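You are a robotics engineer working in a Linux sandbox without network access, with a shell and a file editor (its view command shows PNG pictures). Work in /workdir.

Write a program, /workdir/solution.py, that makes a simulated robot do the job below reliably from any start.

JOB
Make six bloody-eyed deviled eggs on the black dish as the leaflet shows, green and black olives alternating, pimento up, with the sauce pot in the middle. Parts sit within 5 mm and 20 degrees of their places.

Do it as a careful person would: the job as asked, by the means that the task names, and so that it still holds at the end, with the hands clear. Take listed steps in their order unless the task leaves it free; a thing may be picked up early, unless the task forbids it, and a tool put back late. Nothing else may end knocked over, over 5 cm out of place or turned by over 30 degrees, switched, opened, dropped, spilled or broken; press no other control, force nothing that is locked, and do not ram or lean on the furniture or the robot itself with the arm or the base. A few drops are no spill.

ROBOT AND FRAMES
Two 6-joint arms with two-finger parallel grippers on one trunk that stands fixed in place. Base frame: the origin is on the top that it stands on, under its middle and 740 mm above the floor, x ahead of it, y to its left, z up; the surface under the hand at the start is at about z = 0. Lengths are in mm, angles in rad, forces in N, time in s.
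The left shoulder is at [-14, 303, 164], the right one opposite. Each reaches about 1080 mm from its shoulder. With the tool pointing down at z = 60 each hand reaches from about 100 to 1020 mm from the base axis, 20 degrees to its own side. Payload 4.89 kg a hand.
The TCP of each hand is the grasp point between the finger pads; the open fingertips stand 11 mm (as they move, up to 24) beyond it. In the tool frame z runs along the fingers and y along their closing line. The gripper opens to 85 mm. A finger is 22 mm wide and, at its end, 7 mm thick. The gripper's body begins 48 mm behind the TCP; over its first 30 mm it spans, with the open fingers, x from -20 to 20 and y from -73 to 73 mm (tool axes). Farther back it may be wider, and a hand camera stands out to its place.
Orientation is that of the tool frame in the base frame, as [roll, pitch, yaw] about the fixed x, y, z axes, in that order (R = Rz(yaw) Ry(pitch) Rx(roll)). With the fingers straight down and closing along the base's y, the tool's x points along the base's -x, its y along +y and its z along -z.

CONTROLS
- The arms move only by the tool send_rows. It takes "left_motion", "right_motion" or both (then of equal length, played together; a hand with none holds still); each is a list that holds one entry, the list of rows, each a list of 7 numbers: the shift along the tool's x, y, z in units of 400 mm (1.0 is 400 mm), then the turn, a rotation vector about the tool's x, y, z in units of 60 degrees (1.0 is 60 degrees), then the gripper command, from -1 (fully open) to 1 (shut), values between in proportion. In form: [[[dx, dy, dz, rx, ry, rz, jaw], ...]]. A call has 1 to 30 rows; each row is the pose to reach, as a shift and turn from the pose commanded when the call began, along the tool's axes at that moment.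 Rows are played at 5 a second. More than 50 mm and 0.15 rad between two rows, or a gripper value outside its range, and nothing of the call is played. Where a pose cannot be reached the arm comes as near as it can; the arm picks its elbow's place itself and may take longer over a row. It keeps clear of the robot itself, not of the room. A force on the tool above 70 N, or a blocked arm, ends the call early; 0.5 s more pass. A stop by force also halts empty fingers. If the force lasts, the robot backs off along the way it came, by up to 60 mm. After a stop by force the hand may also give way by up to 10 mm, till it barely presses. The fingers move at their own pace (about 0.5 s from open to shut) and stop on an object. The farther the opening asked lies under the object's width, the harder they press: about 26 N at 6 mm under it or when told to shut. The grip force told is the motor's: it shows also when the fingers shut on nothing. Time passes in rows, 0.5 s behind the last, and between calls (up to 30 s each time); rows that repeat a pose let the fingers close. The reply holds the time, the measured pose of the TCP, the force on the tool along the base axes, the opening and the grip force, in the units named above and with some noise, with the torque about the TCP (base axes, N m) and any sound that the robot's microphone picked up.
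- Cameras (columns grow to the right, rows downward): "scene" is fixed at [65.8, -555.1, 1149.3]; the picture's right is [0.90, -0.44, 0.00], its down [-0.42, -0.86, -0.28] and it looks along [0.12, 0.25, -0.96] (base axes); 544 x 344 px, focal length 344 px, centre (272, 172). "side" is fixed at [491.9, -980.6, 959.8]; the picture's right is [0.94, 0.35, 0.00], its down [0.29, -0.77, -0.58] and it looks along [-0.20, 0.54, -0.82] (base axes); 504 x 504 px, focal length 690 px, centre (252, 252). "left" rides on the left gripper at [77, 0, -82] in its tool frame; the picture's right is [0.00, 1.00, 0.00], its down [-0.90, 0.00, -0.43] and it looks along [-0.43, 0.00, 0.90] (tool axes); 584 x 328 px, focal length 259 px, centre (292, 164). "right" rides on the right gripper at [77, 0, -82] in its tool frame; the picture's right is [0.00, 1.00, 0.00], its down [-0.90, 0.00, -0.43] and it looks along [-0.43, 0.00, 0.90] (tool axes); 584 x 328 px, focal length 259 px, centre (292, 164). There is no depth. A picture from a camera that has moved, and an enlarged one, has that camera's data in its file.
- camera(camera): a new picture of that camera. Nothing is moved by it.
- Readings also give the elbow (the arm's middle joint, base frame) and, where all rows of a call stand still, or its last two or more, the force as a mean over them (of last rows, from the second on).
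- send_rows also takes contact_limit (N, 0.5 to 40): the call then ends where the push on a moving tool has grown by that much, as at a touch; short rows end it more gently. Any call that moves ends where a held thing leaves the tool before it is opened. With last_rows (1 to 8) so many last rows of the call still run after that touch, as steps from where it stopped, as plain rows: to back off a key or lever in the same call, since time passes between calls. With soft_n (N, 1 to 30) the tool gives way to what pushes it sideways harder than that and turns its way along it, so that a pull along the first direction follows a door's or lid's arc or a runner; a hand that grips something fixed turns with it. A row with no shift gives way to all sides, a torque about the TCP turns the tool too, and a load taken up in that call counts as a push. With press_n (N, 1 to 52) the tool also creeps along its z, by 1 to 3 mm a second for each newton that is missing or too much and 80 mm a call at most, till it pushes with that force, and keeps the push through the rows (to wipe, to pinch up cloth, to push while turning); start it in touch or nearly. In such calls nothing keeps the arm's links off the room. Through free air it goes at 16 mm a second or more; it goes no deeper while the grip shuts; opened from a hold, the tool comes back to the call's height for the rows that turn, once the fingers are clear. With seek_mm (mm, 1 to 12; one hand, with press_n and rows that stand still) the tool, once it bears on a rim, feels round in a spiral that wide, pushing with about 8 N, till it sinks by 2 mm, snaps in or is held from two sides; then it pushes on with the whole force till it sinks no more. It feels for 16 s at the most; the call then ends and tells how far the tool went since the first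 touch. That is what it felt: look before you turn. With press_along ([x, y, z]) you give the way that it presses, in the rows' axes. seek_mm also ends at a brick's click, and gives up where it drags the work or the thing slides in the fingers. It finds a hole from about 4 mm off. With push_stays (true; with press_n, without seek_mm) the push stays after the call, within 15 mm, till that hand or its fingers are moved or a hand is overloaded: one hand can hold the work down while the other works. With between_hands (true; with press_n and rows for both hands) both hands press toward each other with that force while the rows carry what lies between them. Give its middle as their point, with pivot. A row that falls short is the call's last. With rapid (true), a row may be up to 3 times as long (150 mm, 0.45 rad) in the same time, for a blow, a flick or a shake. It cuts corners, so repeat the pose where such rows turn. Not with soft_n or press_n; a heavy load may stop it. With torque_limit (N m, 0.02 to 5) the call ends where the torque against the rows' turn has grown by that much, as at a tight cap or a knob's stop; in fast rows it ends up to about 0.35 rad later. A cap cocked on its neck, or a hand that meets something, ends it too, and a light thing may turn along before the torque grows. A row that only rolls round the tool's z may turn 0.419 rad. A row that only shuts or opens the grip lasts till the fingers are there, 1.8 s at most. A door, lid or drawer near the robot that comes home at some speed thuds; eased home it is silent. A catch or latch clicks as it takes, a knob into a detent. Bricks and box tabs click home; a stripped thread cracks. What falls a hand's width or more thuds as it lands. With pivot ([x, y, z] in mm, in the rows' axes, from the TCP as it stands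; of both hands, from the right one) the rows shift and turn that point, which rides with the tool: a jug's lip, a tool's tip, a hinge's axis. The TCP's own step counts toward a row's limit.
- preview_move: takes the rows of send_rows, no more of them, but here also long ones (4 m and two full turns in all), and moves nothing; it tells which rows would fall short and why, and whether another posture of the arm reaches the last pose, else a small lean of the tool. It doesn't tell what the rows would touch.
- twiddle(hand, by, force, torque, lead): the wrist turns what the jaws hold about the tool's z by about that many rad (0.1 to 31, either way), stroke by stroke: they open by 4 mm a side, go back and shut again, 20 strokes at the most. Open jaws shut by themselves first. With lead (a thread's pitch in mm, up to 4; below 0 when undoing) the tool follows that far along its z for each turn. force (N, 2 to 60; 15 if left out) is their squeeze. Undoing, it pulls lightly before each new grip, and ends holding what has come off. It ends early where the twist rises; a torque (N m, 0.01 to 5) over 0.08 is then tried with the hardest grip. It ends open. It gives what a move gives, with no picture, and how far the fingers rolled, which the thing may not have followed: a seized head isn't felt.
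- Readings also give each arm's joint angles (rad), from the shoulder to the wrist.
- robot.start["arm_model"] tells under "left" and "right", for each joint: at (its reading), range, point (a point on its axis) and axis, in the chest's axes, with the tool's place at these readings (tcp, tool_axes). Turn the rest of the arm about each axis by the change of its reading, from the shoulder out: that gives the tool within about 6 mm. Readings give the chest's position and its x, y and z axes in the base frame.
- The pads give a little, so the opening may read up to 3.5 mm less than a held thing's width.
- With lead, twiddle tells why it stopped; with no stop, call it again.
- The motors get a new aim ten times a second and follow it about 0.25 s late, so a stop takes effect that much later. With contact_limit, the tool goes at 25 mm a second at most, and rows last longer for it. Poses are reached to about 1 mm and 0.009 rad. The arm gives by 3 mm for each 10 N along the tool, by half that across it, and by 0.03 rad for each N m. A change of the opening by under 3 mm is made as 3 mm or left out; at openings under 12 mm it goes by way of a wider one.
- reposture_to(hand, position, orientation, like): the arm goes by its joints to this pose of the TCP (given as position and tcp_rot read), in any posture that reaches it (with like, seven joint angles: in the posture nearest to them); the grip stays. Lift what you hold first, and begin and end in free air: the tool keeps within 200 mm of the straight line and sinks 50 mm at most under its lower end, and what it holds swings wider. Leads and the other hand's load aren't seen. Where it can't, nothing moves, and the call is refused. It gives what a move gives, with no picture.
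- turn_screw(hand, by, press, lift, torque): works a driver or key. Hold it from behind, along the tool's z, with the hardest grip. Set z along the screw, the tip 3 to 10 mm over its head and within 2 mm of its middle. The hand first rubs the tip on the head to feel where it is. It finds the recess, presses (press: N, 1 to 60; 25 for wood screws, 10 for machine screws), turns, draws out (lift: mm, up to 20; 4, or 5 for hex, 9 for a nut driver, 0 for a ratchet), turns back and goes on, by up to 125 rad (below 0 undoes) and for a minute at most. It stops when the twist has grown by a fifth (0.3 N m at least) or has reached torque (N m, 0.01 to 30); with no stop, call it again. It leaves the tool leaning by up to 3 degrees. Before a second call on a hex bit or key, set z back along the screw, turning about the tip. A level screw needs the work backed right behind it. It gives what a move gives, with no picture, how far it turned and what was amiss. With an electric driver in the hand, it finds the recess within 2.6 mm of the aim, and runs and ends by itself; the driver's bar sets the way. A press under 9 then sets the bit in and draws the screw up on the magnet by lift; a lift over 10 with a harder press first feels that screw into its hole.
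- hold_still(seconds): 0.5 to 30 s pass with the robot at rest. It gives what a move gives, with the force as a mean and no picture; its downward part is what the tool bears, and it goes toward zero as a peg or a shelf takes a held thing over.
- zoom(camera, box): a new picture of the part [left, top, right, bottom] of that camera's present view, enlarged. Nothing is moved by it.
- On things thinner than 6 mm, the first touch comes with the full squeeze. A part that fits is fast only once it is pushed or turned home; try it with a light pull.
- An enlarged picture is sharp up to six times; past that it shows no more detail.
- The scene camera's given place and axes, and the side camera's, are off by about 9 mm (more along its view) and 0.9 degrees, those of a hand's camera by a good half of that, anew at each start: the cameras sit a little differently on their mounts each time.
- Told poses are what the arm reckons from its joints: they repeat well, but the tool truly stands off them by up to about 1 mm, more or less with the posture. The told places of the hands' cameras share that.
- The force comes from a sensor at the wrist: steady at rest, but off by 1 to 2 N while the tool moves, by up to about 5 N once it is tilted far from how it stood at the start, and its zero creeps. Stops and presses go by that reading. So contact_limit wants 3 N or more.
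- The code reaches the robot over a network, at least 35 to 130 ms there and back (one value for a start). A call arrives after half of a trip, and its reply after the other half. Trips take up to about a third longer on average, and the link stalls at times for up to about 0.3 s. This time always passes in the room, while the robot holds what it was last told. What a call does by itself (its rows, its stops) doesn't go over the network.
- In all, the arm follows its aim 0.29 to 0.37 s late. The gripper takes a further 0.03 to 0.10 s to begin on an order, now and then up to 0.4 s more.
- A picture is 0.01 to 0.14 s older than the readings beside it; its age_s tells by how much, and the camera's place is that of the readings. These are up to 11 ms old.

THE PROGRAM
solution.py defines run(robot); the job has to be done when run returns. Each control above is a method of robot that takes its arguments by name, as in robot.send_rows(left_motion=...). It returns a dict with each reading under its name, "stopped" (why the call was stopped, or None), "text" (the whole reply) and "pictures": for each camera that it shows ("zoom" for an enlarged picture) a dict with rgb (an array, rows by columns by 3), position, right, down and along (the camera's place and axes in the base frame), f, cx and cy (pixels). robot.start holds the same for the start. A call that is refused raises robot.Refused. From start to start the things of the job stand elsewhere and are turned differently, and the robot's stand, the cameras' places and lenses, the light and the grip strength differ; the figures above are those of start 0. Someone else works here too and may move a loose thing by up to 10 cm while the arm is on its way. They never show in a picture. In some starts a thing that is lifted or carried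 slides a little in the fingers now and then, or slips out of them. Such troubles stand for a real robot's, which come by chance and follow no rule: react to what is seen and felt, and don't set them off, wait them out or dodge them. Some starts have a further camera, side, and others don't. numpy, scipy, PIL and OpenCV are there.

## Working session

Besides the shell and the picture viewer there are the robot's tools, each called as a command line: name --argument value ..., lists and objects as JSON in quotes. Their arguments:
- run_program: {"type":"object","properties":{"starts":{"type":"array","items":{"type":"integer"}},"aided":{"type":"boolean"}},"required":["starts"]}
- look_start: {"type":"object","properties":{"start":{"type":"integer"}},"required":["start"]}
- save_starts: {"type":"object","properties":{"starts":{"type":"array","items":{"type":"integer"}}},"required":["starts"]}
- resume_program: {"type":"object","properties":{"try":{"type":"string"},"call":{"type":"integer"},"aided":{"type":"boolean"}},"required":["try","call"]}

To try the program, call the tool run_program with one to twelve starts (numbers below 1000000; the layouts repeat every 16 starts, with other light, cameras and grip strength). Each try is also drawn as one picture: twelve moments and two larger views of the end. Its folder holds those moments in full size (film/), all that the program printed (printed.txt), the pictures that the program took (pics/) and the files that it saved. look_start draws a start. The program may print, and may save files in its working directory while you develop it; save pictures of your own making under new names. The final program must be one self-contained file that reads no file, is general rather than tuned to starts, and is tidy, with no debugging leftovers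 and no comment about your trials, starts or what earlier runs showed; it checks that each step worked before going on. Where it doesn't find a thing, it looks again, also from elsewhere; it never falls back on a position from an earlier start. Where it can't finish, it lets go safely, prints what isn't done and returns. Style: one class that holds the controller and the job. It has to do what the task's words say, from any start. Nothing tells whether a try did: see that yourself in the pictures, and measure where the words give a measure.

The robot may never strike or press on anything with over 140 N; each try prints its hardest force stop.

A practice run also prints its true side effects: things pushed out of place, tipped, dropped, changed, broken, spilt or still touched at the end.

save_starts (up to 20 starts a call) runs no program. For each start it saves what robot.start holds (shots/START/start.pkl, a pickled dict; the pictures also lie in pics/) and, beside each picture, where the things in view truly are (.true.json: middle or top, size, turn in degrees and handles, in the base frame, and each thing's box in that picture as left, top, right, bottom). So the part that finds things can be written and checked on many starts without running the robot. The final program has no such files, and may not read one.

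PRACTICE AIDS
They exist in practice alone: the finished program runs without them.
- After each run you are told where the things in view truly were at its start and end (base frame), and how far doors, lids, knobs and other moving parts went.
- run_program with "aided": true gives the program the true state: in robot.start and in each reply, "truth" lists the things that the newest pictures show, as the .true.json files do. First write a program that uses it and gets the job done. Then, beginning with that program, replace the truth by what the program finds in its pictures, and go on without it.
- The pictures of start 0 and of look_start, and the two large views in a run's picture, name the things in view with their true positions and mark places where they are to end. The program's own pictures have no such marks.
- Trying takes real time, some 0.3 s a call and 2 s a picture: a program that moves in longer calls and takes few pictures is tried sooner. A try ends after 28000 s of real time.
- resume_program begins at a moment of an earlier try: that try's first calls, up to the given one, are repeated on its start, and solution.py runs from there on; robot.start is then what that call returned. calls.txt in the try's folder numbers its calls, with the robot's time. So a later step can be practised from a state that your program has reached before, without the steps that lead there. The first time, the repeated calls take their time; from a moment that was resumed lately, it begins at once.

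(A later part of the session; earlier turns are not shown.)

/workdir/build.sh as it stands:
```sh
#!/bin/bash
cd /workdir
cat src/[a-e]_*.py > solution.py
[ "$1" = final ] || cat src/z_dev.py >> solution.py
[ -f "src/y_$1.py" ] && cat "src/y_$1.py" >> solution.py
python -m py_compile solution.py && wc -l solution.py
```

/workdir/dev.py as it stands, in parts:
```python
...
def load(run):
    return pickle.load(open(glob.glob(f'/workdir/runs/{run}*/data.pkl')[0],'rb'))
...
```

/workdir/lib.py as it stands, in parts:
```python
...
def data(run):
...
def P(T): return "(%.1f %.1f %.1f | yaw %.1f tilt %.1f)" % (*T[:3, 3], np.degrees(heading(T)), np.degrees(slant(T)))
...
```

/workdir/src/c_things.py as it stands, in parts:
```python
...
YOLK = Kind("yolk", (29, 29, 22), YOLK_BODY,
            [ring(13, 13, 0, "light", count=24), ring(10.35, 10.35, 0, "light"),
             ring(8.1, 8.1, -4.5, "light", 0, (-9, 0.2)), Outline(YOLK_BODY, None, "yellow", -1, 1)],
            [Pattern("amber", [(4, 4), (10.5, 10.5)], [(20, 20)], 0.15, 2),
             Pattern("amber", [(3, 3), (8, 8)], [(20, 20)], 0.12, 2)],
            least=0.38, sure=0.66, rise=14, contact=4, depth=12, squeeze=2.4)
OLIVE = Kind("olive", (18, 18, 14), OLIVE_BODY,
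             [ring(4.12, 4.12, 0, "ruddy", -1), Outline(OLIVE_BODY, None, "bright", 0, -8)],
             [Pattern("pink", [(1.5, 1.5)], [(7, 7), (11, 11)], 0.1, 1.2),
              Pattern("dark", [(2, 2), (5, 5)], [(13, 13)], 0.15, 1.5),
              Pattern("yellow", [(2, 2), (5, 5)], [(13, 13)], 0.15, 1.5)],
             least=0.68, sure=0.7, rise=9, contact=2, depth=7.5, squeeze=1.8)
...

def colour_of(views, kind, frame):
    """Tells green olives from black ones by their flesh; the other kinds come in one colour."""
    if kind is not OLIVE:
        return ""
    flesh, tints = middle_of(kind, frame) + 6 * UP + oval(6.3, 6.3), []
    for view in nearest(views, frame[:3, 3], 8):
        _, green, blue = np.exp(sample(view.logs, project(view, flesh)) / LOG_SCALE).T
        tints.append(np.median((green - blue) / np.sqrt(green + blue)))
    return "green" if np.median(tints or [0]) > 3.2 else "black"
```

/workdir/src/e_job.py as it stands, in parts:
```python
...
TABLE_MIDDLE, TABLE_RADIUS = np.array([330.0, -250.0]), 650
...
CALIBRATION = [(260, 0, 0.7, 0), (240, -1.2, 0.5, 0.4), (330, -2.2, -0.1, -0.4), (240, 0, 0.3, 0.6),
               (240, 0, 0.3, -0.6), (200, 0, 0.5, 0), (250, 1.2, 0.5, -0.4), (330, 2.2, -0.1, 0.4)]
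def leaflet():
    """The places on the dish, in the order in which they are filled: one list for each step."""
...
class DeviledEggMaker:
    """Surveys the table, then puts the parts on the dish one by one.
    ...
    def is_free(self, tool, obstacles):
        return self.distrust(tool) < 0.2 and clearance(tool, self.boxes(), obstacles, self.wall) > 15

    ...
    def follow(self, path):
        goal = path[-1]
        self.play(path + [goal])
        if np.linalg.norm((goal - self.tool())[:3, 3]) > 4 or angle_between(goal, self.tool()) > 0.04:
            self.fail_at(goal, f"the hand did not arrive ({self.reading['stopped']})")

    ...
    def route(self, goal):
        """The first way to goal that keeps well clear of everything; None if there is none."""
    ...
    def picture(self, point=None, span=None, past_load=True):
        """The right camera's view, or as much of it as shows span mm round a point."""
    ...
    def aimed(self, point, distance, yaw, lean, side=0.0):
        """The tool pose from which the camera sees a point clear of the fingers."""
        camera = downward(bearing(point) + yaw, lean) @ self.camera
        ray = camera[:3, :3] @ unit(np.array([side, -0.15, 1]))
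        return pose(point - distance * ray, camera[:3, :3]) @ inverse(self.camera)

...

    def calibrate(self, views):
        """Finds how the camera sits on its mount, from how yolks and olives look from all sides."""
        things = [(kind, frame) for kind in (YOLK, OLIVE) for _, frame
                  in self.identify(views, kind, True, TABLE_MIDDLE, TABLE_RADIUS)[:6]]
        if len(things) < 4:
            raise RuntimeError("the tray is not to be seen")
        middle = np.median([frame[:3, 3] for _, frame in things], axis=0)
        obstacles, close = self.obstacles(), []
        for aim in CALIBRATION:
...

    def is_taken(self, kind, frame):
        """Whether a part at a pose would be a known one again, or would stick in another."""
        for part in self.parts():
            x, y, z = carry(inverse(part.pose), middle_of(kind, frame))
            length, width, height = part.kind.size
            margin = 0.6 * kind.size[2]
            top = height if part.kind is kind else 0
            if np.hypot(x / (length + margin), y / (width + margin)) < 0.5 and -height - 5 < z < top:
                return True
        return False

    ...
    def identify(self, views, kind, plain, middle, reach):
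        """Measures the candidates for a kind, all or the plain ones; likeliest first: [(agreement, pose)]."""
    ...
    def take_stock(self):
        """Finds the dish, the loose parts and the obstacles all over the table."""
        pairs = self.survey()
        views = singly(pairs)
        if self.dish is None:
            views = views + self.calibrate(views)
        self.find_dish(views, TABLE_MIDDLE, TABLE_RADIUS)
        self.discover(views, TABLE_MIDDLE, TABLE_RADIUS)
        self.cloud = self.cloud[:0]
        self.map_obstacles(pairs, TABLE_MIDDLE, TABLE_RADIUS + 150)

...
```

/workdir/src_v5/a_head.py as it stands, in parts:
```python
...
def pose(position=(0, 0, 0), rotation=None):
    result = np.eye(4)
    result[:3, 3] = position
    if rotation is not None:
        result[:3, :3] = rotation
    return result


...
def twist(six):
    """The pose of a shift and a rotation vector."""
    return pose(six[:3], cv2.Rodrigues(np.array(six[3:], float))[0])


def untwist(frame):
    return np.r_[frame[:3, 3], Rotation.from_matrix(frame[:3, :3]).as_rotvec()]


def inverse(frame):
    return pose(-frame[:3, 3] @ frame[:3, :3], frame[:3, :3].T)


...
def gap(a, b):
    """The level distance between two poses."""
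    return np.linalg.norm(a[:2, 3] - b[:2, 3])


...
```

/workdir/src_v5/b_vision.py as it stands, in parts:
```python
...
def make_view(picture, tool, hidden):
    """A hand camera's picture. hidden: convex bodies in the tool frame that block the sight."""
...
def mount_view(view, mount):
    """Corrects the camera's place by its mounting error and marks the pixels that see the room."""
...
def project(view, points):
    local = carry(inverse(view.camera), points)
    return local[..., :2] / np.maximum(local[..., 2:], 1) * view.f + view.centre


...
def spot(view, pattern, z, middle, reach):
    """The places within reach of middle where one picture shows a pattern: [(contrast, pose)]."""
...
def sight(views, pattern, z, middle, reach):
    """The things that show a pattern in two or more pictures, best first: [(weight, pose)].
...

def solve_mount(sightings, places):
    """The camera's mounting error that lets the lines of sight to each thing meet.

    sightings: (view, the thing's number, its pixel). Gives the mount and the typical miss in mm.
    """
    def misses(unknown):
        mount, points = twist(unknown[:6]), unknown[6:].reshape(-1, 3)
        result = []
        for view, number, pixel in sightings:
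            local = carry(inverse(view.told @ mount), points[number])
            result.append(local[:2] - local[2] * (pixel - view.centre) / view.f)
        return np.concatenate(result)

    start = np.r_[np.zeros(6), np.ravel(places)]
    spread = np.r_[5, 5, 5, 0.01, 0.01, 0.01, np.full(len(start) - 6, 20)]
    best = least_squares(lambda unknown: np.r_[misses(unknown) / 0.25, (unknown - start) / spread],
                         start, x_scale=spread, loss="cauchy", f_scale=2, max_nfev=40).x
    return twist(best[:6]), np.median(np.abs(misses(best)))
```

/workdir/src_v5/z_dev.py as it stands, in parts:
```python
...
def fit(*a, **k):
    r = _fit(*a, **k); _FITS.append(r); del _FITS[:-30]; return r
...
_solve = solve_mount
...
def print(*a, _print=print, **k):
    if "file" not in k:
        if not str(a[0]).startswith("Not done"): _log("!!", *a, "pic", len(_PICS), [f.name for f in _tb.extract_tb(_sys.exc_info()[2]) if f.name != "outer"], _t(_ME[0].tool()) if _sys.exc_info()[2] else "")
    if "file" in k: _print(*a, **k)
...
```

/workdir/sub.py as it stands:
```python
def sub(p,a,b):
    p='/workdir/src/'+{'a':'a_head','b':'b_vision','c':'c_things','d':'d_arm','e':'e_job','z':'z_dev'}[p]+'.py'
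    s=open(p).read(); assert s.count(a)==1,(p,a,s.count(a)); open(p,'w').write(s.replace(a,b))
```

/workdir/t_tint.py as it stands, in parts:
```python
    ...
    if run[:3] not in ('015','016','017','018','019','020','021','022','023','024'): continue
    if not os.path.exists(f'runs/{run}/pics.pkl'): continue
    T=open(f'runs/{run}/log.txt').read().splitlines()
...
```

```bash
cd /workdir && cat > t_c515.py <<'E'
from lib import *
D=data('039_start515')
print(len(D['pics']))
views=[]
for i in range(0,30):
    p=D['pics'][i]
    print(i,p['tool'][:3,3].round(0),p['f'])
job=DeviledEggMaker.__new__(DeviledEggMaker)
job.loose=[];job.steps=leaflet();job.places=[p for s in job.steps for p in s];job.dish=None;job.mirages=[];job.held=None
views=[]
for i in range(26):
    p=D['pics'][i]
    if p['f']>300: break
    views.append(mount_view(make_view(p,p['tool'],p['hidden']),pose()))
print(len(views))
for kind in (YOLK,OLIVE):
    for a,f in job.identify(views,kind,True,TABLE_MIDDLE,TABLE_RADIUS):
        print(kind.name,round(a,2),P(f))
E
python t_c515.py; ls runs/039_start515; head -40 runs/039_start515/log.txt; head -c 2500 runs/039_start515/printed.txt
```

```text
289
0 [ 500. -645.  470.] 259.0
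1 [ 500. -596.  471.] 259.0
2 [ 499. -314.  470.] 259.0
3 [ 500. -265.  470.] 259.0
4 [499.  15. 470.] 259.0
5 [501.  65. 470.] 259.0
6 [490. 115. 341.] 259.0
7 [490. 165. 340.] 259.0
8 [ 489. -105.  339.] 259.0
9 [ 490. -155.  340.] 259.0
10 [ 490. -374.  341.] 259.0
11 [ 490. -425.  340.] 259.0
12 [ 490. -645.  339.] 259.0
13 [ 490. -695.  340.] 259.0
14 [ 177. -760.  320.] 259.0
15 [ 129. -775.  320.] 259.0
16 [ 340. -646.  320.] 259.0
17 [ 368. -606.  319.] 259.0
18 [ 421. -414.  320.] 259.0
19 [ 416. -364.  320.] 259.0
20 [ 332. -184.  320.] 259.0
21 [ 297. -148.  320.] 259.0
22 [128. -66. 320.] 259.0
23 [ 79. -60. 320.] 259.0
24 [268. 130. 330.] 259.0
25 [234. 169. 330.] 259.0
26 [ 222. -427.  156.] 422.4
27 [ 468. -565.  485.] 259.0
28 [ 466. -614.  485.] 259.0
29 [ 467. -284.  483.] 259.0
26
yolk 0.37 (199.2 221.6 50.6 | yaw 12.6 tilt 0.0)
yolk 0.47 (205.8 -459.1 27.8 | yaw -0.0 tilt 0.0)
yolk 0.34 (31.5 -650.7 29.4 | yaw -0.0 tilt 0.0)
yolk 0.34 (24.5 -708.1 16.8 | yaw -0.6 tilt 0.0)
yolk 0.34 (97.8 -648.6 28.4 | yaw 1.5 tilt 0.0)
yolk 0.29 (32.3 -595.0 34.8 | yaw -0.0 tilt 0.0)
yolk 0.43 (193.0 -395.7 26.4 | yaw 0.0 tilt 0.0)
yolk 0.28 (102.2 -590.1 27.6 | yaw -3.5 tilt 0.0)
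yolk 0.31 (107.5 -711.0 30.5 | yaw 2.4 tilt 0.0)
yolk 0.39 (194.4 -458.4 19.2 | yaw -0.0 tilt 0.0)
yolk 0.39 (185.0 -338.6 24.3 | yaw -0.0 tilt 0.0)
olive 0.57 (301.2 -385.8 29.5 | yaw 0.0 tilt 0.0)
olive 0.43 (297.3 381.5 18.3 | yaw 0.0 tilt 0.0)
olive 0.4 (30.0 -104.0 20.5 | yaw -5.9 tilt 0.0)
olive 0.41 (107.5 -202.1 7.8 | yaw -2.0 tilt 0.0)
olive 0.21 (470.8 -800.1 23.7 | yaw 0.0 tilt 0.0)
olive 0.34 (120.5 -102.4 31.0 | yaw 0.0 tilt 0.0)
olive 0.38 (63.0 -203.2 15.9 | yaw 1.0 tilt 0.0)
olive 0.38 (293.7 134.7 23.9 | yaw -0.0 tilt 0.0)
olive 0.36 (74.1 -183.8 31.7 | yaw -0.2 tilt 0.0)
olive 0.32 (291.2 159.2 13.9 | yaw 1.4 tilt 0.0)
olive 0.25 (404.4 346.6 41.9 | yaw 3.1 tilt 0.0)
calls.txt
data.pkl
film
film.png
log.txt
pics
pics.pkl
printed.txt
solution.py
[ 80.9] !! Setback: too little is seen to calibrate the camera pic 27 ['make', 'take_stock', 'calibrate'] (222.2 -426.7 156.5 | yaw -3 tilt 40)
[174.8] mount 39 [-3.59  0.8   6.1   0.08 -0.26 -0.93] miss 0.21
[174.8] mount 42 [-3.82  0.93  6.22  0.11 -0.25 -0.93] miss 0.22
[186.4] dish (298.1 -158.9 14.3 | yaw -30 tilt 0.0) 0.94 [([297.0, -159.0, 8.0], -90.0)]
[186.4]    loose egg half  (301.7 -10.4 28.7 | yaw -8 tilt 0.0)   TRUE err [ 0.7 -0.4 -0.3] yaw -4.0 tilt 0 dyed 
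[186.4]    loose egg half  (402.3 113.2 27.4 | yaw 171 tilt 0.0)   TRUE err [ 0.3 -0.8 -1.6] yaw -27.0 tilt 0 dyed 
[186.4]    loose egg half  (107.4 -89.9 19.1 | yaw 16 tilt 0.0)   TRUE ?
[186.4]    loose egg half  (11.1 -106.0 19.1 | yaw -36 tilt 0.0)   TRUE err [ 1.1 -1.  -0.9] yaw 170.0 tilt 0 dyed 
[186.4]    loose egg half  (315.8 140.3 27.7 | yaw 61 tilt 0.0)   TRUE err [ 0.8 -0.7 -1.3] yaw -106.0 tilt 0 dyed 
[186.4]    loose egg half  (94.3 -205.7 19.4 | yaw 131 tilt 0.0)   TRUE err [ 1.3 -0.7 -0.6] yaw 154.0 tilt 0 dyed 
[186.4]    loose yolk  (252.4 -397.8 25.6 | yaw -0 tilt 0.0)   TRUE err [ 1.4 -0.8 -0.4] yaw -85.0 tilt 0 yolk 
[186.4]    loose yolk  (246.5 -336.0 25.8 | yaw -0 tilt 0.0)   TRUE err [ 0.5  0.  -0.2] yaw -85.0 tilt 0 yolk 
[186.4]    loose yolk  (258.2 -459.7 25.2 | yaw -0 tilt 0.0)   TRUE ?
[186.4]    loose yolk  (194.7 -403.2 25.5 | yaw -0 tilt 0.0)   TRUE err [ 0.7 -0.2 -0.5] yaw -85.0 tilt 0 yolk 
[186.4]    loose yolk  (188.8 -341.5 25.7 | yaw -0 tilt 0.0)   TRUE err [ 0.8 -0.5 -0.3] yaw -85.0 tilt 0 yolk 
[186.4]    loose yolk  (200.3 -465.2 24.4 | yaw 0 tilt 0.0)   TRUE err [ 0.3 -0.2 -1.6] yaw -85.0 tilt 0 yolk 
[186.4]    loose olive green (345.8 -388.8 17.3 | yaw 0 tilt 0.0)   TRUE err [ 0.8  0.2 -0.7] yaw -85.0 tilt 0 green
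[186.4]    loose olive green (351.1 -444.6 17.3 | yaw 0 tilt 0.0)   TRUE err [ 1.1 -0.6 -0.7] yaw -85.0 tilt 0 green
[186.4]    loose olive green (294.8 -337.4 17.5 | yaw -0 tilt 0.0)   TRUE err [ 0.8 -0.4 -0.5] yaw -85.0 tilt 0 green
[186.4]    loose olive black (300.1 -393.2 17.3 | yaw 0 tilt 0.0)   TRUE err [ 1.1 -0.2 -0.7] yaw -85.0 tilt 0 black
[186.4]    loose olive black (340.6 -333.1 17.3 | yaw -0 tilt 0.0)   TRUE ?
[186.4]    loose olive black (305.3 -448.8 17.7 | yaw 0 tilt 0.0)   TRUE err [ 1.3  0.2 -0.3] yaw -85.0 tilt 0 black
[186.4]    loose sauce pot  (461.7 -445.2 31.6 | yaw 0 tilt 0.0) 
[186.4] cloud 18378 wall 650 cpu 52
[211.2] examine egg half  (316.0 141.1 27.7 | yaw 74 tilt 0.0) 0.91   TRUE err [ 1.   0.1 -1.3] yaw -106.0 tilt 0 dyed  pic 67
[211.2]   grip (316.0 141.1 39.5 | yaw 74 tilt 0) w 42.0 cost 0.00 0.0 0
[219.9]   squeeze 39.4 41.2 4.7 last fit 0.92
[225.0]   hold 1.01 [-0.2  -0.85 -0.12  1.12 -0.37  0.  ]   TRUE err [ 1.7 -0.3 -0.9] yaw -150.0 tilt 1 dyed  pic 69
[225.0]   seat (239.3 -193.2 27.4 | yaw -150 tilt 0.0) ['1.01', '0.87'] dish (298.1 -159.1 14.4 | yaw -30 tilt 0.0)
[230.4]   lower short 0.3  (238.6 -193.0 39.0 | yaw 30 tilt 1) 41.2 4.4
[233.6]   DONE 0.89 (0.4 0.1 0.9 | yaw 179 tilt 0.4)   TRUE err [ 1.  -0.4  0.2] yaw -151.0 tilt 0 dyed  pic 71
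[241.5] examine egg half  (402.9 113.1 27.9 | yaw 153 tilt 0.0) 0.97   TRUE err [ 0.9 -0.9 -1.1] yaw -27.0 tilt 0 dyed  pic 75
[241.5]   grip (402.9 113.1 37.4 | yaw 63 tilt 0) w 55.0 cost 0.30 0.0 0
[249.2]   squeeze 52.4 54.0 3.1 last fit 0.92
[254.6]   hold 0.99 [-0.38 -0.49 -0.92  2.7   0.85  1.49]   TRUE err [-0.  -0.9  0.4] yaw -91.0 tilt 2 dyed  pic 77
[254.6]   seat (298.0 -227.4 27.4 | yaw -90 tilt 0.0) ['0.99', '0.88'] dish (298.0 -159.4 14.4 | yaw -30 tilt 0.0)
[259.7]   lower short 0.9  (297.9 -227.8 36.9 | yaw 2 tilt 3) 54.0 3.6
[262.8]   DONE 0.89 (0.7 0.5 1.1 | yaw -179 tilt 0.2)   TRUE err [ 0.5 -1.1  0.5] yaw -89.0 tilt 0 dyed  pic 79
[269.6] examine egg half  (301.8 -10.6 28.0 | yaw -4 tilt 0.0) 0.93   TRUE err [ 0.8 -0.6 -1. ] yaw -4.0 tilt 0 dyed  pic 83
[269.6]   grip (301.8 -10.6 37.4 | yaw 86 tilt 0) w 55.0 cost 0.30 0.0 0
placed 19 setbacks 11
```

```bash
cd /workdir && ls runs/*/pics.pkl | wc -l; ls runs/*/pics.pkl | sed 's#runs/##;s#/pics.pkl##' | tr '\n' ' '; echo; grep -h "mount" runs/03*/log.txt runs/02[5-9]*/log.txt 2>/dev/null | awk 'NR%2==0' | head -70; df -h /workdir | tail -1
```

```text
84
015_start1 015_start12 015_start3 015_start4 015_start7 015_start9 016_start1 016_start4 018_start10 018_start12 018_start2 018_start3 018_start7 018_start9 022_start0 022_start13 022_start2 022_start6 022_start7 022_start8 022_start9 023_start0 023_start7 024_start14 024_start6 025_start11 025_start14 025_start5 025_start6 026_start100 026_start102 026_start103 026_start106 026_start108 026_start111 026_start97 026_start98 027_start0 028_start160 028_start163 028_start165 028_start168 028_start169 028_start171 028_start173 028_start174 029_start163 029_start209 029_start211 029_start212 029_start215 029_start218 029_start222 029_start227 030_start305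 030_start318 030_start320 030_start322 030_start325 030_start326 030_start328 030_start329 031_start403 031_start411 031_start412 031_start413 031_start415 031_start420 031_start423 031_start426 034_start5020 036_start7013 037_start497 037_start498 037_start499 037_start500 037_start501 037_start510 039_start512 039_start513 039_start514 039_start515 039_start516 039_start517 
[107.6] mount 129 [ 5.41  2.65 -3.17  0.08 -0.32  0.2 ] miss 0.16
[115.4] mount 108 [-3.32 -8.17 -5.93 -0.33  0.05 -0.37] miss 0.16
[104.8] mount 124 [ 3.53 -2.11 -5.46  0.29  0.04  0.27] miss 0.13
[103.4] mount 112 [ 7.04 -1.7  -3.39  0.26  0.12  0.12] miss 0.16
[111.8] mount 72 [ 6.14 -3.18 12.23  0.19  0.47 -0.14] miss 0.21
[108.4] mount 116 [ 3.7  -0.86 -5.81  0.01 -0.64  0.02] miss 0.18
[104.1] mount 127 [-6.51 -0.82 13.61  0.32  0.16  0.07] miss 0.15
[107.2] mount 123 [-7.26 -1.82 -2.81 -0.36  0.01  0.09] miss 0.14
[105.5] mount 138 [ -0.13  -1.02 -14.35  -0.18   0.09   0.14] miss 0.16
[109.6] mount 114 [-4.81 -2.79  2.66 -0.21 -0.12  0.28] miss 0.15
[104.3] mount 112 [ 0.1   0.66  9.01  0.4   0.3  -0.61] miss 0.17
[107.2] mount 122 [ 2.94 -3.06  2.65  0.1   0.18  0.14] miss 0.17
[107.4] mount 115 [ 1.66  0.7  -9.48  0.34 -0.36 -0.19] miss 0.11
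[109.6] mount 90 [  0.39  -4.23 -12.27   0.15  -0.99   0.21] miss 0.14
[101.9] mount 139 [-0.38 -0.6  -9.1  -0.28 -0.02 -0.19] miss 0.17
[109.5] mount 132 [ 1.51 -3.38 12.5   0.01 -0.06  0.03] miss 0.15
[ 94.6] mount 34 [-4.5   6.36  1.57 -0.43  0.19 -0.79] miss 0.25
[101.7] mount 134 [-0.07 -1.11 -7.85 -0.27 -0.26  0.3 ] miss 0.20
[100.0] mount 113 [-3.44  3.52  4.65 -0.02 -0.13 -0.35] miss 0.15
[103.2] mount 127 [-1.17  2.99  9.36 -0.25  0.05  0.64] miss 0.17
[103.5] mount 111 [ 0.79  5.78  3.82  0.07  0.31 -0.5 ] miss 0.17
[105.9] mount 101 [-0.69  1.24  2.1   0.32  0.65 -0.02] miss 0.12
[ 98.9] mount 135 [-1.23  1.67 -3.63  0.02 -0.28 -0.23] miss 0.24
[104.0] mount 119 [ 1.51 -0.42 -1.85  0.04  0.37  0.27] miss 0.16
[100.3] mount 132 [-6.56 -3.19 -7.77  0.11  0.3   0.23] miss 0.17
[ 99.3] mount 124 [-1.46  3.41 12.78 -0.34 -0.01 -0.1 ] miss 0.15
[101.6] mount 124 [-0.64 -2.45  3.37 -0.06 -0.19  0.01] miss 0.18
[174.8] mount 42 [-3.82  0.93  6.22  0.11 -0.25 -0.93] miss 0.22
[105.0] mount 102 [-0.31  3.69  7.74  0.02 -0.13 -0.  ] miss 0.17
[105.6] mount 121 [ -1.16  -0.99 -12.21  -0.69   0.14   0.23] miss 0.14
[102.4] mount 113 [  0.14  -2.82 -10.2    0.38   0.49   0.23] miss 0.16
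[104.7] mount 94 [ 1.66  3.58  3.79 -0.45 -0.72  0.5 ] miss 0.15
[100.2] mount 125 [ 0.71 -1.9  -0.91  0.47 -0.01  0.07] miss 0.15
[104.4] mount 109 [-0.81 -4.34 -0.08 -0.28 -0.18 -0.13] miss 0.18
[107.7] mount 104 [-0.55 -0.2   8.42 -0.09  0.02  0.06] miss 0.13
[105.1] mount 82 [ 0.66  4.88 -3.67 -0.54  0.43 -0.02] miss 0.18
[100.7] mount 61 [-3.1   5.89  1.3   0.15 -0.61  0.11] miss 0.13
[ 95.7] mount 144 [ 0.31  1.09 -0.64  0.2  -0.41 -0.26] miss 0.19
[ 95.8] mount 107 [ 3.63 -4.7  -3.21  0.22  0.3  -0.33] miss 0.14
[ 99.8] mount 128 [-4.72 -3.85 -1.7  -0.39  0.56 -0.22] miss 0.14
[104.3] mount 132 [ 3.61 -1.05  4.   -0.05 -0.27  0.25] miss 0.15
[107.1] mount 85 [-2.84 -6.4  -3.76  0.27  0.33  0.03] miss 0.24
[102.4] mount 125 [ 2.22  0.94  1.48  0.57  0.17 -0.19] miss 0.20
[102.7] mount 105 [ 3.1   0.92  1.56  0.24  0.64 -0.26] miss 0.12
[104.0] mount 116 [3.94 6.83 6.14 0.08 0.17 0.1 ] miss 0.17
[106.0] mount 122 [-1.6   2.47  4.86  0.18  0.24 -0.16] miss 0.18
[101.8] mount 133 [-2.18 -0.62 10.02 -0.16  0.06  0.1 ] miss 0.18
[109.0] mount 113 [1.76 5.97 2.09 0.41 0.54 0.45] miss 0.17
[102.2] mount 101 [-0.2  -2.17 -5.07  0.3  -0.29 -0.34] miss 0.18
[100.4] mount 116 [-1.43 -2.85  7.04  0.27 -0.24  0.2 ] miss 0.12
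[105.7] mount 126 [ 1.4  -4.26 -1.37  0.08  0.14 -0.24] miss 0.20
[ 99.8] mount 122 [3.87 6.67 6.49 0.06 0.18 0.12] miss 0.16
[ 96.8] mount 126 [-0.66 -1.67  4.39 -0.08 -0.36 -0.21] miss 0.17
[101.6] mount 123 [-0.17 -3.18 -6.65  0.23  0.   -0.4 ] miss 0.17
[ 99.8] mount 96 [ 0.48 -1.98 -3.85  0.22  0.14 -0.24] miss 0.17
[ 97.9] mount 133 [ 0.41  0.11 -2.35  0.29  0.35 -0.31] miss 0.14
[ 96.5] mount 106 [ 2.63  1.29 17.69 -0.27 -0.16  0.16] miss 0.15
[102.2] mount 90 [ 2.14 -6.23  8.17  0.18  0.32  0.15] miss 0.19
[ 99.1] mount 131 [-3.33 -3.89 10.07  0.31  0.18  0.04] miss 0.20
/dev/vda        252G   20G   62G  24% /
```

```bash
cd /workdir && cat > t_boot.py <<'E'
from lib import *
import os
cv2.setNumThreads(1)
def survey_pics(run):
    f=open(f'runs/{run}/pics.pkl','rb'); pics=[]
    try:
        while len(pics)<60: pics.append(pickle.load(f))
    except Exception: pass
    n=next(i for i,p in enumerate(pics) if p['f']>pics[0]['f']*1.01)
    M=pics[-1]['mount']
    if np.allclose(M,np.eye(4)): M=data(run)['pics'][-1]['mount']
    return pics[:n],M
def newjob():
    job=DeviledEggMaker.__new__(DeviledEggMaker)
    job.loose=[];job.steps=leaflet();job.places=[p for s in job.steps for p in s];job.dish=None;job.mirages=[];job.held=None
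    return job
def things_of(job,views):
    return [(kind,frame) for kind in (YOLK,OLIVE) for _,frame in job.identify(views,kind,True,TABLE_MIDDLE,TABLE_RADIUS)[:6]]
def score(things,ref):
    if not things: return 0,999
    n=sum(any(k is k2 and gap(f,f2)<15 for k2,f2 in ref) for k,f in things)
    m=lambda t:np.median([f[:2,3] for _,f in t],axis=0)
    return n,round(float(np.linalg.norm(m(things)-m(ref))))
def rough(views):
    things=[(kind,frame) for kind in (YOLK,OLIVE) for _,frame in sight(views,kind.patterns[0],kind.size[2]+4,TABLE_MIDDLE,TABLE_RADIUS)[:10]]
    s=[]
    for (number,(kind,frame)),view in itertools.product(enumerate(things),views[::2]):
        spots=spot(view,kind.patterns[0],kind.size[2]+4,frame[:2,3],18)
        if spots: s.append((view,number,project(view,max(spots,key=lambda e:e[0])[1][:3,3])))
    m,miss=solve_mount(s,[f[:3,3] for _,f in things])
    return m,miss,len(s)
if __name__=='__main__':
    rng=np.random.default_rng(int(sys.argv[1]))
    for run in sys.argv[2:]:
        pics,M=survey_pics(run); job=newjob()
        views=[mount_view(make_view(p,p['tool'],p['hidden']),M) for p in pics]
        ref=things_of(job,views)
        told=[v.camera.copy() for v in views]
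        for trial in range(2):
            E=M if trial==0 else twist(rng.normal(size=6)*np.r_[4,4,8,np.radians([.33,.4,.36])]*1.6)
            for v,t in zip(views,told): v.told=t@inverse(E); mount_view(v,pose())
            a=score(things_of(job,views),ref)
            t0=time.time(); m,miss,n=rough(views); t0=time.time()-t0
            for v in views: mount_view(v,m)
            b=score(things_of(job,views),ref)
            u=lambda T:np.r_[untwist(T)[:3],np.degrees(untwist(T)[3:])].round(1)
            print(run,u(E),'now',a,'boot',b,'left',u(inverse(m)@E),n,round(miss,2),round(t0,1),flush=True)
E
export OMP_NUM_THREADS=1 OPENBLAS_NUM_THREADS=1
(python t_boot.py 1 039_start515 039_start512 039_start513 039_start514 031_start403 031_start411 031_start412 031_start413 > b1.txt 2>&1 &
python t_boot.py 2 039_start516 039_start517 031_start415 031_start420 031_start423 031_start426 030_start305 030_start318 > b2.txt 2>&1; wait); cat b1.txt b2.txt
```

```text
039_start515 [-3.8  0.9  6.2  0.1 -0.2 -0.9] now (2, 165) boot (12, 0) left [ 0.3 -3.2 -2.1 -0.5 -0.1 -0. ] 97 0.27 5.3
039_start515 [ 2.2  5.3  4.2 -0.7  0.6  0.3] now (6, 77) boot (12, 0) left [ 1.  -2.6 -1.1 -0.3 -0.2 -0. ] 87 0.25 5.2
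039_start512 [-6.6 -3.2 -7.8  0.1  0.3  0.2] now (12, 5) boot (12, 0) left [-0.5 -0.9 -0.5 -0.2  0.1  0. ] 126 0.31 7.8
039_start512 [-3.4  3.7  4.7  0.2  0.   0.3] now (12, 2) boot (12, 0) left [-0.4 -0.6 -0.1 -0.1  0.   0.1] 121 0.29 6.3
039_start513 [-1.5  3.4 12.8 -0.3 -0.  -0.1] now (12, 4) boot (12, 0) left [ 2.1 -0.2 -0.4  0.  -0.3  0. ] 97 0.27 5.2
039_start513 [-4.7 -1.  -6.2  0.3  0.  -0.2] now (11, 5) boot (12, 0) left [ 0.6 -2.2 -2.3 -0.3 -0.1  0. ] 107 0.27 5.7
039_start514 [-0.6 -2.5  3.4 -0.1 -0.2  0. ] now (12, 2) boot (12, 0) left [ 3.2 -2.5 -3.2 -0.4 -0.3 -0.1] 103 0.3 5.5
039_start514 [-5.  -1.6  0.1 -0.1  0.8  0.6] now (11, 22) boot (12, 1) left [-0.4 -1.  -1.  -0.3  0.1  0. ] 98 0.34 5.2
031_start403 [ -0.1  -1.  -14.3  -0.2   0.1   0.1] now (12, 1) boot (12, 0) left [ 1.2 -2.5 -2.9 -0.4 -0.1 -0. ] 110 0.26 5.6
031_start403 [-17.4 -12.1  -2.2  -0.2   0.1   0.1] now (0, 164) boot (6, 81) left [-8.8 -8.3  0.2 -0.5  0.   0.1] 81 1.04 5.3
031_start411 [-4.8 -2.8  2.7 -0.2 -0.1  0.3] now (11, 0) boot (12, 1) left [ 1.4 -0.2  0.7 -0.2 -0.2 -0. ] 111 0.41 5.5
031_start411 [13.6 -7.1 -4.8  1.1  0.4  0.4] now (0, 58) boot (9, 17) left [ 9.1 -5.8 -1.   0.3  0.2 -0.1] 94 0.87 5.1
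031_start412 [ 0.1  0.7  9.   0.4  0.3 -0.6] now (12, 3) boot (12, 0) left [-0.2 -0.6 -0.9 -0.2 -0.   0.1] 127 0.32 6.0
031_start412 [ -3.3 -10.5   2.1   0.1  -0.8  -0.4] now (10, 17) boot (12, 0) left [ 1.3 -2.2 -2.1 -0.4 -0.1 -0. ] 121 0.26 5.6
031_start413 [ 2.9 -3.1  2.6  0.1  0.2  0.1] now (12, 6) boot (12, 0) left [ 1.9 -1.  -0.1 -0.1 -0.2  0. ] 134 0.34 5.8
031_start413 [-0.5 -6.  -1.3  0.1  0.  -0.3] now (11, 17) boot (12, 0) left [ 0.5 -0.4 -0.7 -0.1 -0.1  0. ] 140 0.37 5.6
039_start516 [-0.3  3.7  7.7  0.  -0.1 -0. ] now (12, 3) boot (12, 0) left [ 0.3  1.7  2.2  0.2  0.1 -0. ] 121 0.84 6.2
039_start516 [ 1.2 -3.3 -5.3 -1.3  1.2  0.7] now (5, 372) boot (12, 0) left [-0.7  0.1  0.2 -0.2  0.3 -0. ] 125 0.67 5.8
039_start517 [ -1.2  -1.  -12.2  -0.7   0.1   0.2] now (12, 3) boot (12, 0) left [ 1.2  0.1 -2.  -0.1 -0.1 -0. ] 104 0.3 6.3
039_start517 [-2.1  5.   3.6 -0.3  0.6 -0.2] now (10, 27) boot (12, 1) left [ 2.6 -2.2 -3.  -0.3 -0.2 -0.1] 89 0.2 5.8
031_start415 [ 1.7  0.7 -9.5  0.3 -0.4 -0.2] now (12, 4) boot (12, 0) left [ 1.1 -1.8 -2.1 -0.4 -0.1 -0. ] 118 0.2 5.8
031_start415 [-2.1 -5.1  5.8 -0.1  0.3 -0.3] now (11, 2) boot (12, 1) left [-1.   0.2 -0.9 -0.   0.2 -0. ] 117 0.29 5.7
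031_start420 [  0.4  -4.2 -12.3   0.2  -1.    0.2] now (11, 7) boot (12, 2) left [  4.8  -1.9 -10.7  -0.1  -0.7  -0. ] 123 1.78 7.6
031_start420 [ 0.8 -5.7 10.8  0.1  0.2  0.2] now (12, 5) boot (12, 0) left [-1.2 -0.1  0.9  0.1  0.1  0.1] 116 0.61 6.1
031_start423 [-0.4 -0.6 -9.1 -0.3 -0.  -0.2] now (12, 1) boot (12, 0) left [ 0.7 -2.8 -2.4 -0.4 -0.1  0. ] 130 0.23 5.6
031_start423 [-6.5  5.  26.3 -0.9 -1.1 -0.9] now (0, 105) boot (0, 499) left [-8.9  5.5 25.  -0.8 -1.1 -0.8] 58 0.88 4.6
031_start426 [ 1.5 -3.4 12.5  0.  -0.1  0. ] now (11, 3) boot (11, 3) left [ 1.6 -1.6 -1.4 -0.4 -0.1 -0. ] 137 0.3 6.0
031_start426 [ 5.4  0.8 13.8  0.4  0.1  0.2] now (11, 8) boot (11, 2) left [ 1.1 -1.7 -2.  -0.4 -0.1 -0. ] 139 0.32 5.6
030_start305 [ 5.4  2.7 -3.2  0.1 -0.3  0.2] now (12, 4) boot (12, 0) left [ 2.3 -2.9 -3.  -0.4 -0.2 -0.1] 95 0.27 5.0
030_start305 [ -1.1   5.6 -14.5  -0.2   0.2   1. ] now (6, 175) boot (12, 1) left [ 0.2 -0.3 -1.2 -0.2 -0.  -0. ] 110 0.27 5.4
030_start318 [-3.3 -8.2 -5.9 -0.3  0.  -0.4] now (11, 18) boot (12, 1) left [-0.4 -0.2 -0.8 -0.2  0.   0. ] 124 0.34 5.6
030_start318 [-4.9 -6.9 -7.2  0.5 -0.2  0.8] now (8, 74) boot (12, 0) left [-0.3  0.5  0.3  0.1  0.1  0. ] 115 0.34 6.3
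```

```bash
cd /workdir && cp -r src src_v6 && cat > ed9.py <<'E'
from sub import sub
sub('b','''def solve_mount(sightings, places):
    """The camera's mounting error that lets the lines of sight to each thing meet.

    sightings: (view, the thing's number, its pixel). Gives the mount and the typical miss in mm.
    """''','''def solve_mount(sightings, places, noise):
    """The camera's mounting error that lets the lines of sight to each thing meet.

    sightings: (view, the thing's number, its pixel), good to noise mm. Gives the mount and the typical miss.
    """''')
sub('b','misses(unknown) / 0.25,','misses(unknown) / noise,')
sub('c','''def colour_of(views, kind, frame):''','''def sightings_of(things, views, exact):
    """Where views show things given as (kind, pose), by their patterns or exactly by their outlines."""
    found = []
    for (number, (kind, near)), view in itertools.product(enumerate(things), views):
        spots = spot(view, kind.patterns[0], kind.size[2] + 4, near[:2, 3], 18 if exact else 24)
        if spots:
            frame, agreed = max(spots, key=lambda entry: entry[0])[1], 1
            if exact:
                frame, agreed = fit([view], kind.outlines, frame, (5, 5, 3, 1e-3, 1e-3, 1e-3))
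            if agreed > 0.5:
                found.append((view, number, project(view, frame[:3, 3])))
    return found


def colour_of(views, kind, frame):''')
s=open('src/e_job.py').read()
a=s.index('    def calibrate(self, views):'); b=s.index('    def is_taken(')
s=s[:a]+'''    def remount(self, things, views, exact):
        """Corrects the camera's place by how things show in the views; gives the typical miss."""
        sightings = sightings_of(things, views, exact)
        if len(sightings) < 25:
            raise RuntimeError("too little is seen to calibrate the camera")
        self.mount, miss = solve_mount(sightings, [frame[:3, 3] for _, frame in things], 0.25 if exact else 1)
        for view in views:
            mount_view(view, self.mount)
        return miss

    def calibrate(self, views):
        """Finds how the camera sits on its mount, from how yolks and olives look from all sides.

        Their colours in the survey give it roughly, their outlines in closer pictures exactly.
        """
        for _ in range(2):
            things = [(kind, frame) for kind in (YOLK, OLIVE) for _, frame
                      in sight(views, kind.patterns[0], kind.size[2] + 4, TABLE_MIDDLE, TABLE_RADIUS)[:10]]
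            self.remount(things, views, exact=False)
        things = [(kind, frame) for kind in (YOLK, OLIVE) for _, frame
                  in self.identify(views, kind, True, TABLE_MIDDLE, TABLE_RADIUS)[:6]]
        if len(things) < 4:
            raise RuntimeError("the tray is not to be seen")
        middle = np.median([frame[:3, 3] for _, frame in things], axis=0)
        obstacles, close = self.obstacles(), []
        for aim in CALIBRATION:
            tool = self.aimed(middle, *aim)
            path = self.is_free(tool, obstacles) and self.route(tool)
            if path:
                self.follow(path)
                close.append(self.picture(middle, 200))
        self.remount(things, close + views[::2], exact=True)
        if self.remount(things, close + views[::2], exact=True) > 0.6:
            raise RuntimeError("the camera's calibration is unsure")
        for view in views:
            mount_view(view, self.mount)
        return close

'''+s[b:]
open('src/e_job.py','w').write(s)
E
PYTHONPATH=. python ed9.py && python - <<'E'
s=open('/workdir/t_boot.py').read()
a=s.index('def rough'); b=s.index("if __name__")
s=s[:a]+'''def rough(views):
    job=newjob(); out=[]
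    for _ in range(2):
        things=[(kind,frame) for kind in (YOLK,OLIVE) for _,frame in sight(views,kind.patterns[0],kind.size[2]+4,TABLE_MIDDLE,TABLE_RADIUS)[:10]]
        miss=job.remount(things,views,exact=False); out.append(round(miss,2))
    return job.mount,miss,out
'''+s[b:]
s=s.replace("a=score(things_of(job,views),ref)","a=None")
open('/workdir/t_boot.py','w').write(s)
E
export OMP_NUM_THREADS=1 OPENBLAS_NUM_THREADS=1
(python t_boot.py 1 039_start515 039_start512 039_start513 039_start514 031_start403 031_start411  > b1.txt 2>&1 &
python t_boot.py 2 039_start516 039_start517 031_start415 031_start420 031_start423 031_start426  > b2.txt 2>&1; wait); cat b1.txt b2.txt; sed -n 26,40p src/z_dev.py
```

```text
039_start515 [-3.8  0.9  6.2  0.1 -0.2 -0.9] now None boot (12, 0) left [-0.1 -1.6 -1.5 -0.3 -0.  -0. ] [np.float64(0.49), np.float64(0.37)] 0.37 13.6
039_start515 [ 2.2  5.3  4.2 -0.7  0.6  0.3] now None boot (12, 0) left [-0.3 -1.1 -1.4 -0.2  0.  -0. ] [np.float64(0.44), np.float64(0.44)] 0.44 12.2
039_start512 [-6.6 -3.2 -7.8  0.1  0.3  0.2] now None boot (12, 0) left [ 0.5 -0.8  1.  -0.1 -0.  -0. ] [np.float64(0.51), np.float64(0.62)] 0.62 15.8
039_start512 [-3.4  3.7  4.7  0.2  0.   0.3] now None boot (12, 0) left [ 0.4 -1.   0.6 -0.1  0.  -0. ] [np.float64(0.62), np.float64(0.63)] 0.63 14.2
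039_start513 [-1.5  3.4 12.8 -0.3 -0.  -0.1] now None boot (12, 0) left [ 1.  -1.3 -1.6 -0.2 -0.2 -0. ] [np.float64(0.49), np.float64(0.45)] 0.45 12.9
039_start513 [-4.7 -1.  -6.2  0.3  0.  -0.2] now None boot (12, 0) left [ 1.3 -2.9 -3.5 -0.4 -0.2 -0. ] [np.float64(0.43), np.float64(0.44)] 0.44 13.6
039_start514 [-0.6 -2.5  3.4 -0.1 -0.2  0. ] now None boot (12, 0) left [ 2.2 -4.1 -2.2 -0.6 -0.2 -0.1] [np.float64(0.56), np.float64(0.53)] 0.53 13.0
039_start514 [-5.  -1.6  0.1 -0.1  0.8  0.6] now None boot (12, 0) left [ 1.6 -1.7 -1.8 -0.3 -0.2 -0.1] [np.float64(0.57), np.float64(0.53)] 0.53 12.3
031_start403 [ -0.1  -1.  -14.3  -0.2   0.1   0.1] now None boot (12, 0) left [ 1.1 -2.7 -2.9 -0.4 -0.1 -0. ] [np.float64(0.41), np.float64(0.48)] 0.48 15.2
031_start403 [-17.4 -12.1  -2.2  -0.2   0.1   0.1] now None boot (12, 0) left [ 1.1 -2.4 -2.  -0.4 -0.1 -0. ] [np.float64(0.55), np.float64(0.45)] 0.45 17.1
031_start411 [-4.8 -2.8  2.7 -0.2 -0.1  0.3] now None boot (12, 0) left [ 0.6 -0.7 -0.5 -0.2 -0.1  0. ] [np.float64(0.69), np.float64(0.74)] 0.74 13.7
031_start411 [13.6 -7.1 -4.8  1.1  0.4  0.4] now None boot (12, 1) left [ 0.8 -1.  -0.2 -0.2 -0.1 -0. ] [np.float64(0.65), np.float64(0.73)] 0.73 15.5
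039_start516 [-0.3  3.7  7.7  0.  -0.1 -0. ] now None boot (12, 1) left [ 0.6  0.9  0.6  0.1  0.  -0.1] [np.float64(1.27), np.float64(1.29)] 1.29 16.1
039_start516 [ 1.2 -3.3 -5.3 -1.3  1.2  0.7] now None boot (12, 1) left [-1.  -0.   2.3 -0.1  0.3 -0.1] [np.float64(1.61), np.float64(1.08)] 1.08 18.0
039_start517 [ -1.2  -1.  -12.2  -0.7   0.1   0.2] now None boot (12, 0) left [ 1.4 -2.4 -1.3 -0.4 -0.1 -0.1] [np.float64(0.49), np.float64(0.44)] 0.44 13.0
039_start517 [-2.1  5.   3.6 -0.3  0.6 -0.2] now None boot (12, 1) left [ 2.2 -0.9 -0.3 -0.2 -0.2 -0.1] [np.float64(0.46), np.float64(0.4)] 0.4 13.1
031_start415 [ 1.7  0.7 -9.5  0.3 -0.4 -0.2] now None boot (12, 1) left [-0.8  1.   0.3  0.1  0.1  0. ] [np.float64(0.44), np.float64(0.53)] 0.53 14.1
031_start415 [-2.1 -5.1  5.8 -0.1  0.3 -0.3] now None boot (12, 1) left [ 0.2 -0.8 -0.4 -0.2  0.   0. ] [np.float64(0.54), np.float64(0.65)] 0.65 23.0
031_start420 [  0.4  -4.2 -12.3   0.2  -1.    0.2] now None boot (12, 0) left [ 1.6 -3.4 -5.1 -0.2 -0.2 -0.1] [np.float64(1.45), np.float64(1.78)] 1.78 24.0
031_start420 [ 0.8 -5.7 10.8  0.1  0.2  0.2] now None boot (12, 1) left [-2.  -2.3 -1.2 -0.2  0.1  0. ] [np.float64(1.19), np.float64(1.47)] 1.47 24.4
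031_start423 [-0.4 -0.6 -9.1 -0.3 -0.  -0.2] now None boot (12, 0) left [-0.1 -2.1 -1.  -0.3 -0.   0. ] [np.float64(0.51), np.float64(0.5)] 0.5 21.1
031_start423 [-6.5  5.  26.3 -0.9 -1.1 -0.9] now None boot (12, 0) left [ 0.2 -1.   0.2 -0.2 -0.1  0. ] [np.float64(0.76), np.float64(0.55)] 0.55 13.7
031_start426 [ 1.5 -3.4 12.5  0.  -0.1  0. ] now None boot (11, 2) left [ 1.  -1.   0.3 -0.3 -0.1 -0. ] [np.float64(0.48), np.float64(0.56)] 0.56 12.0
031_start426 [ 5.4  0.8 13.8  0.4  0.1  0.2] now None boot (11, 2) left [ 0.6 -0.9 -0.1 -0.3 -0.1 -0. ] [np.float64(0.43), np.float64(0.58)] 0.58 15.0
def fit(*a, **k):
    r = _fit(*a, **k); _FITS.append(r); del _FITS[:-30]; return r
_measure = measure
def measure(*a, **k):
    r = _measure(*a, **k); _FITS.append(r); return r
_solve = solve_mount
def solve_mount(s, p):
    r = _solve(s, p); _log("mount", len(s), untwist(r[0]) * [1, 1, 1, 57.3, 57.3, 57.3], "miss %.2f" % r[1]); return r
_make_view = make_view
def make_view(picture, tool, hidden):
    if _ME:
        _PICS.append(0); _pickle.dump(dict(picture, tool=tool, hidden=hidden, time=_ME[0].reading["time"], mount=_ME[0].mount, by=[f.name for f in _tb.extract_stack() if f.name not in ("outer", "picture", "make_view", "stereo_pair", "look_round")][-2:]), _PF); _PF.flush()
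    return _make_view(picture, tool, hidden)
def print(*a, _print=print, **k):
    if "file" not in k:
```

```bash
cd /workdir && cat > ed10.py <<'E'
from sub import sub
sub('e','''        self.remount(things, close + views[::2], exact=True)
        if self.remount(things, close + views[::2], exact=True) > 0.6:
            raise RuntimeError("the camera's calibration is unsure")
        for view in views:
            mount_view(view, self.mount)
        return close
''','''        for _ in range(2):
            miss = self.remount(things, close + views[::2], exact=True)
        if miss > 0.6:
            raise RuntimeError("the camera's calibration is unsure")
        return [mount_view(view, self.mount) for view in views + close]
''')
sub('e','views = views + self.calibrate(views)','views = self.calibrate(views)')
sub('e','''        Their colours in the survey give it roughly, their outlines in closer pictures exactly.
''','''        Their colours in the views give it roughly, their outlines in closer pictures exactly.
        Gives all these pictures, corrected.
''')
s=open('src/z_dev.py').read()
s=s.replace("def solve_mount(s, p):\n    r = _solve(s, p);","def solve_mount(s, p, n):\n    r = _solve(s, p, n);")
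open('src/z_dev.py','w').write(s)
E
PYTHONPATH=. python ed10.py && ./build.sh
```

```text
1665 solution.py
```

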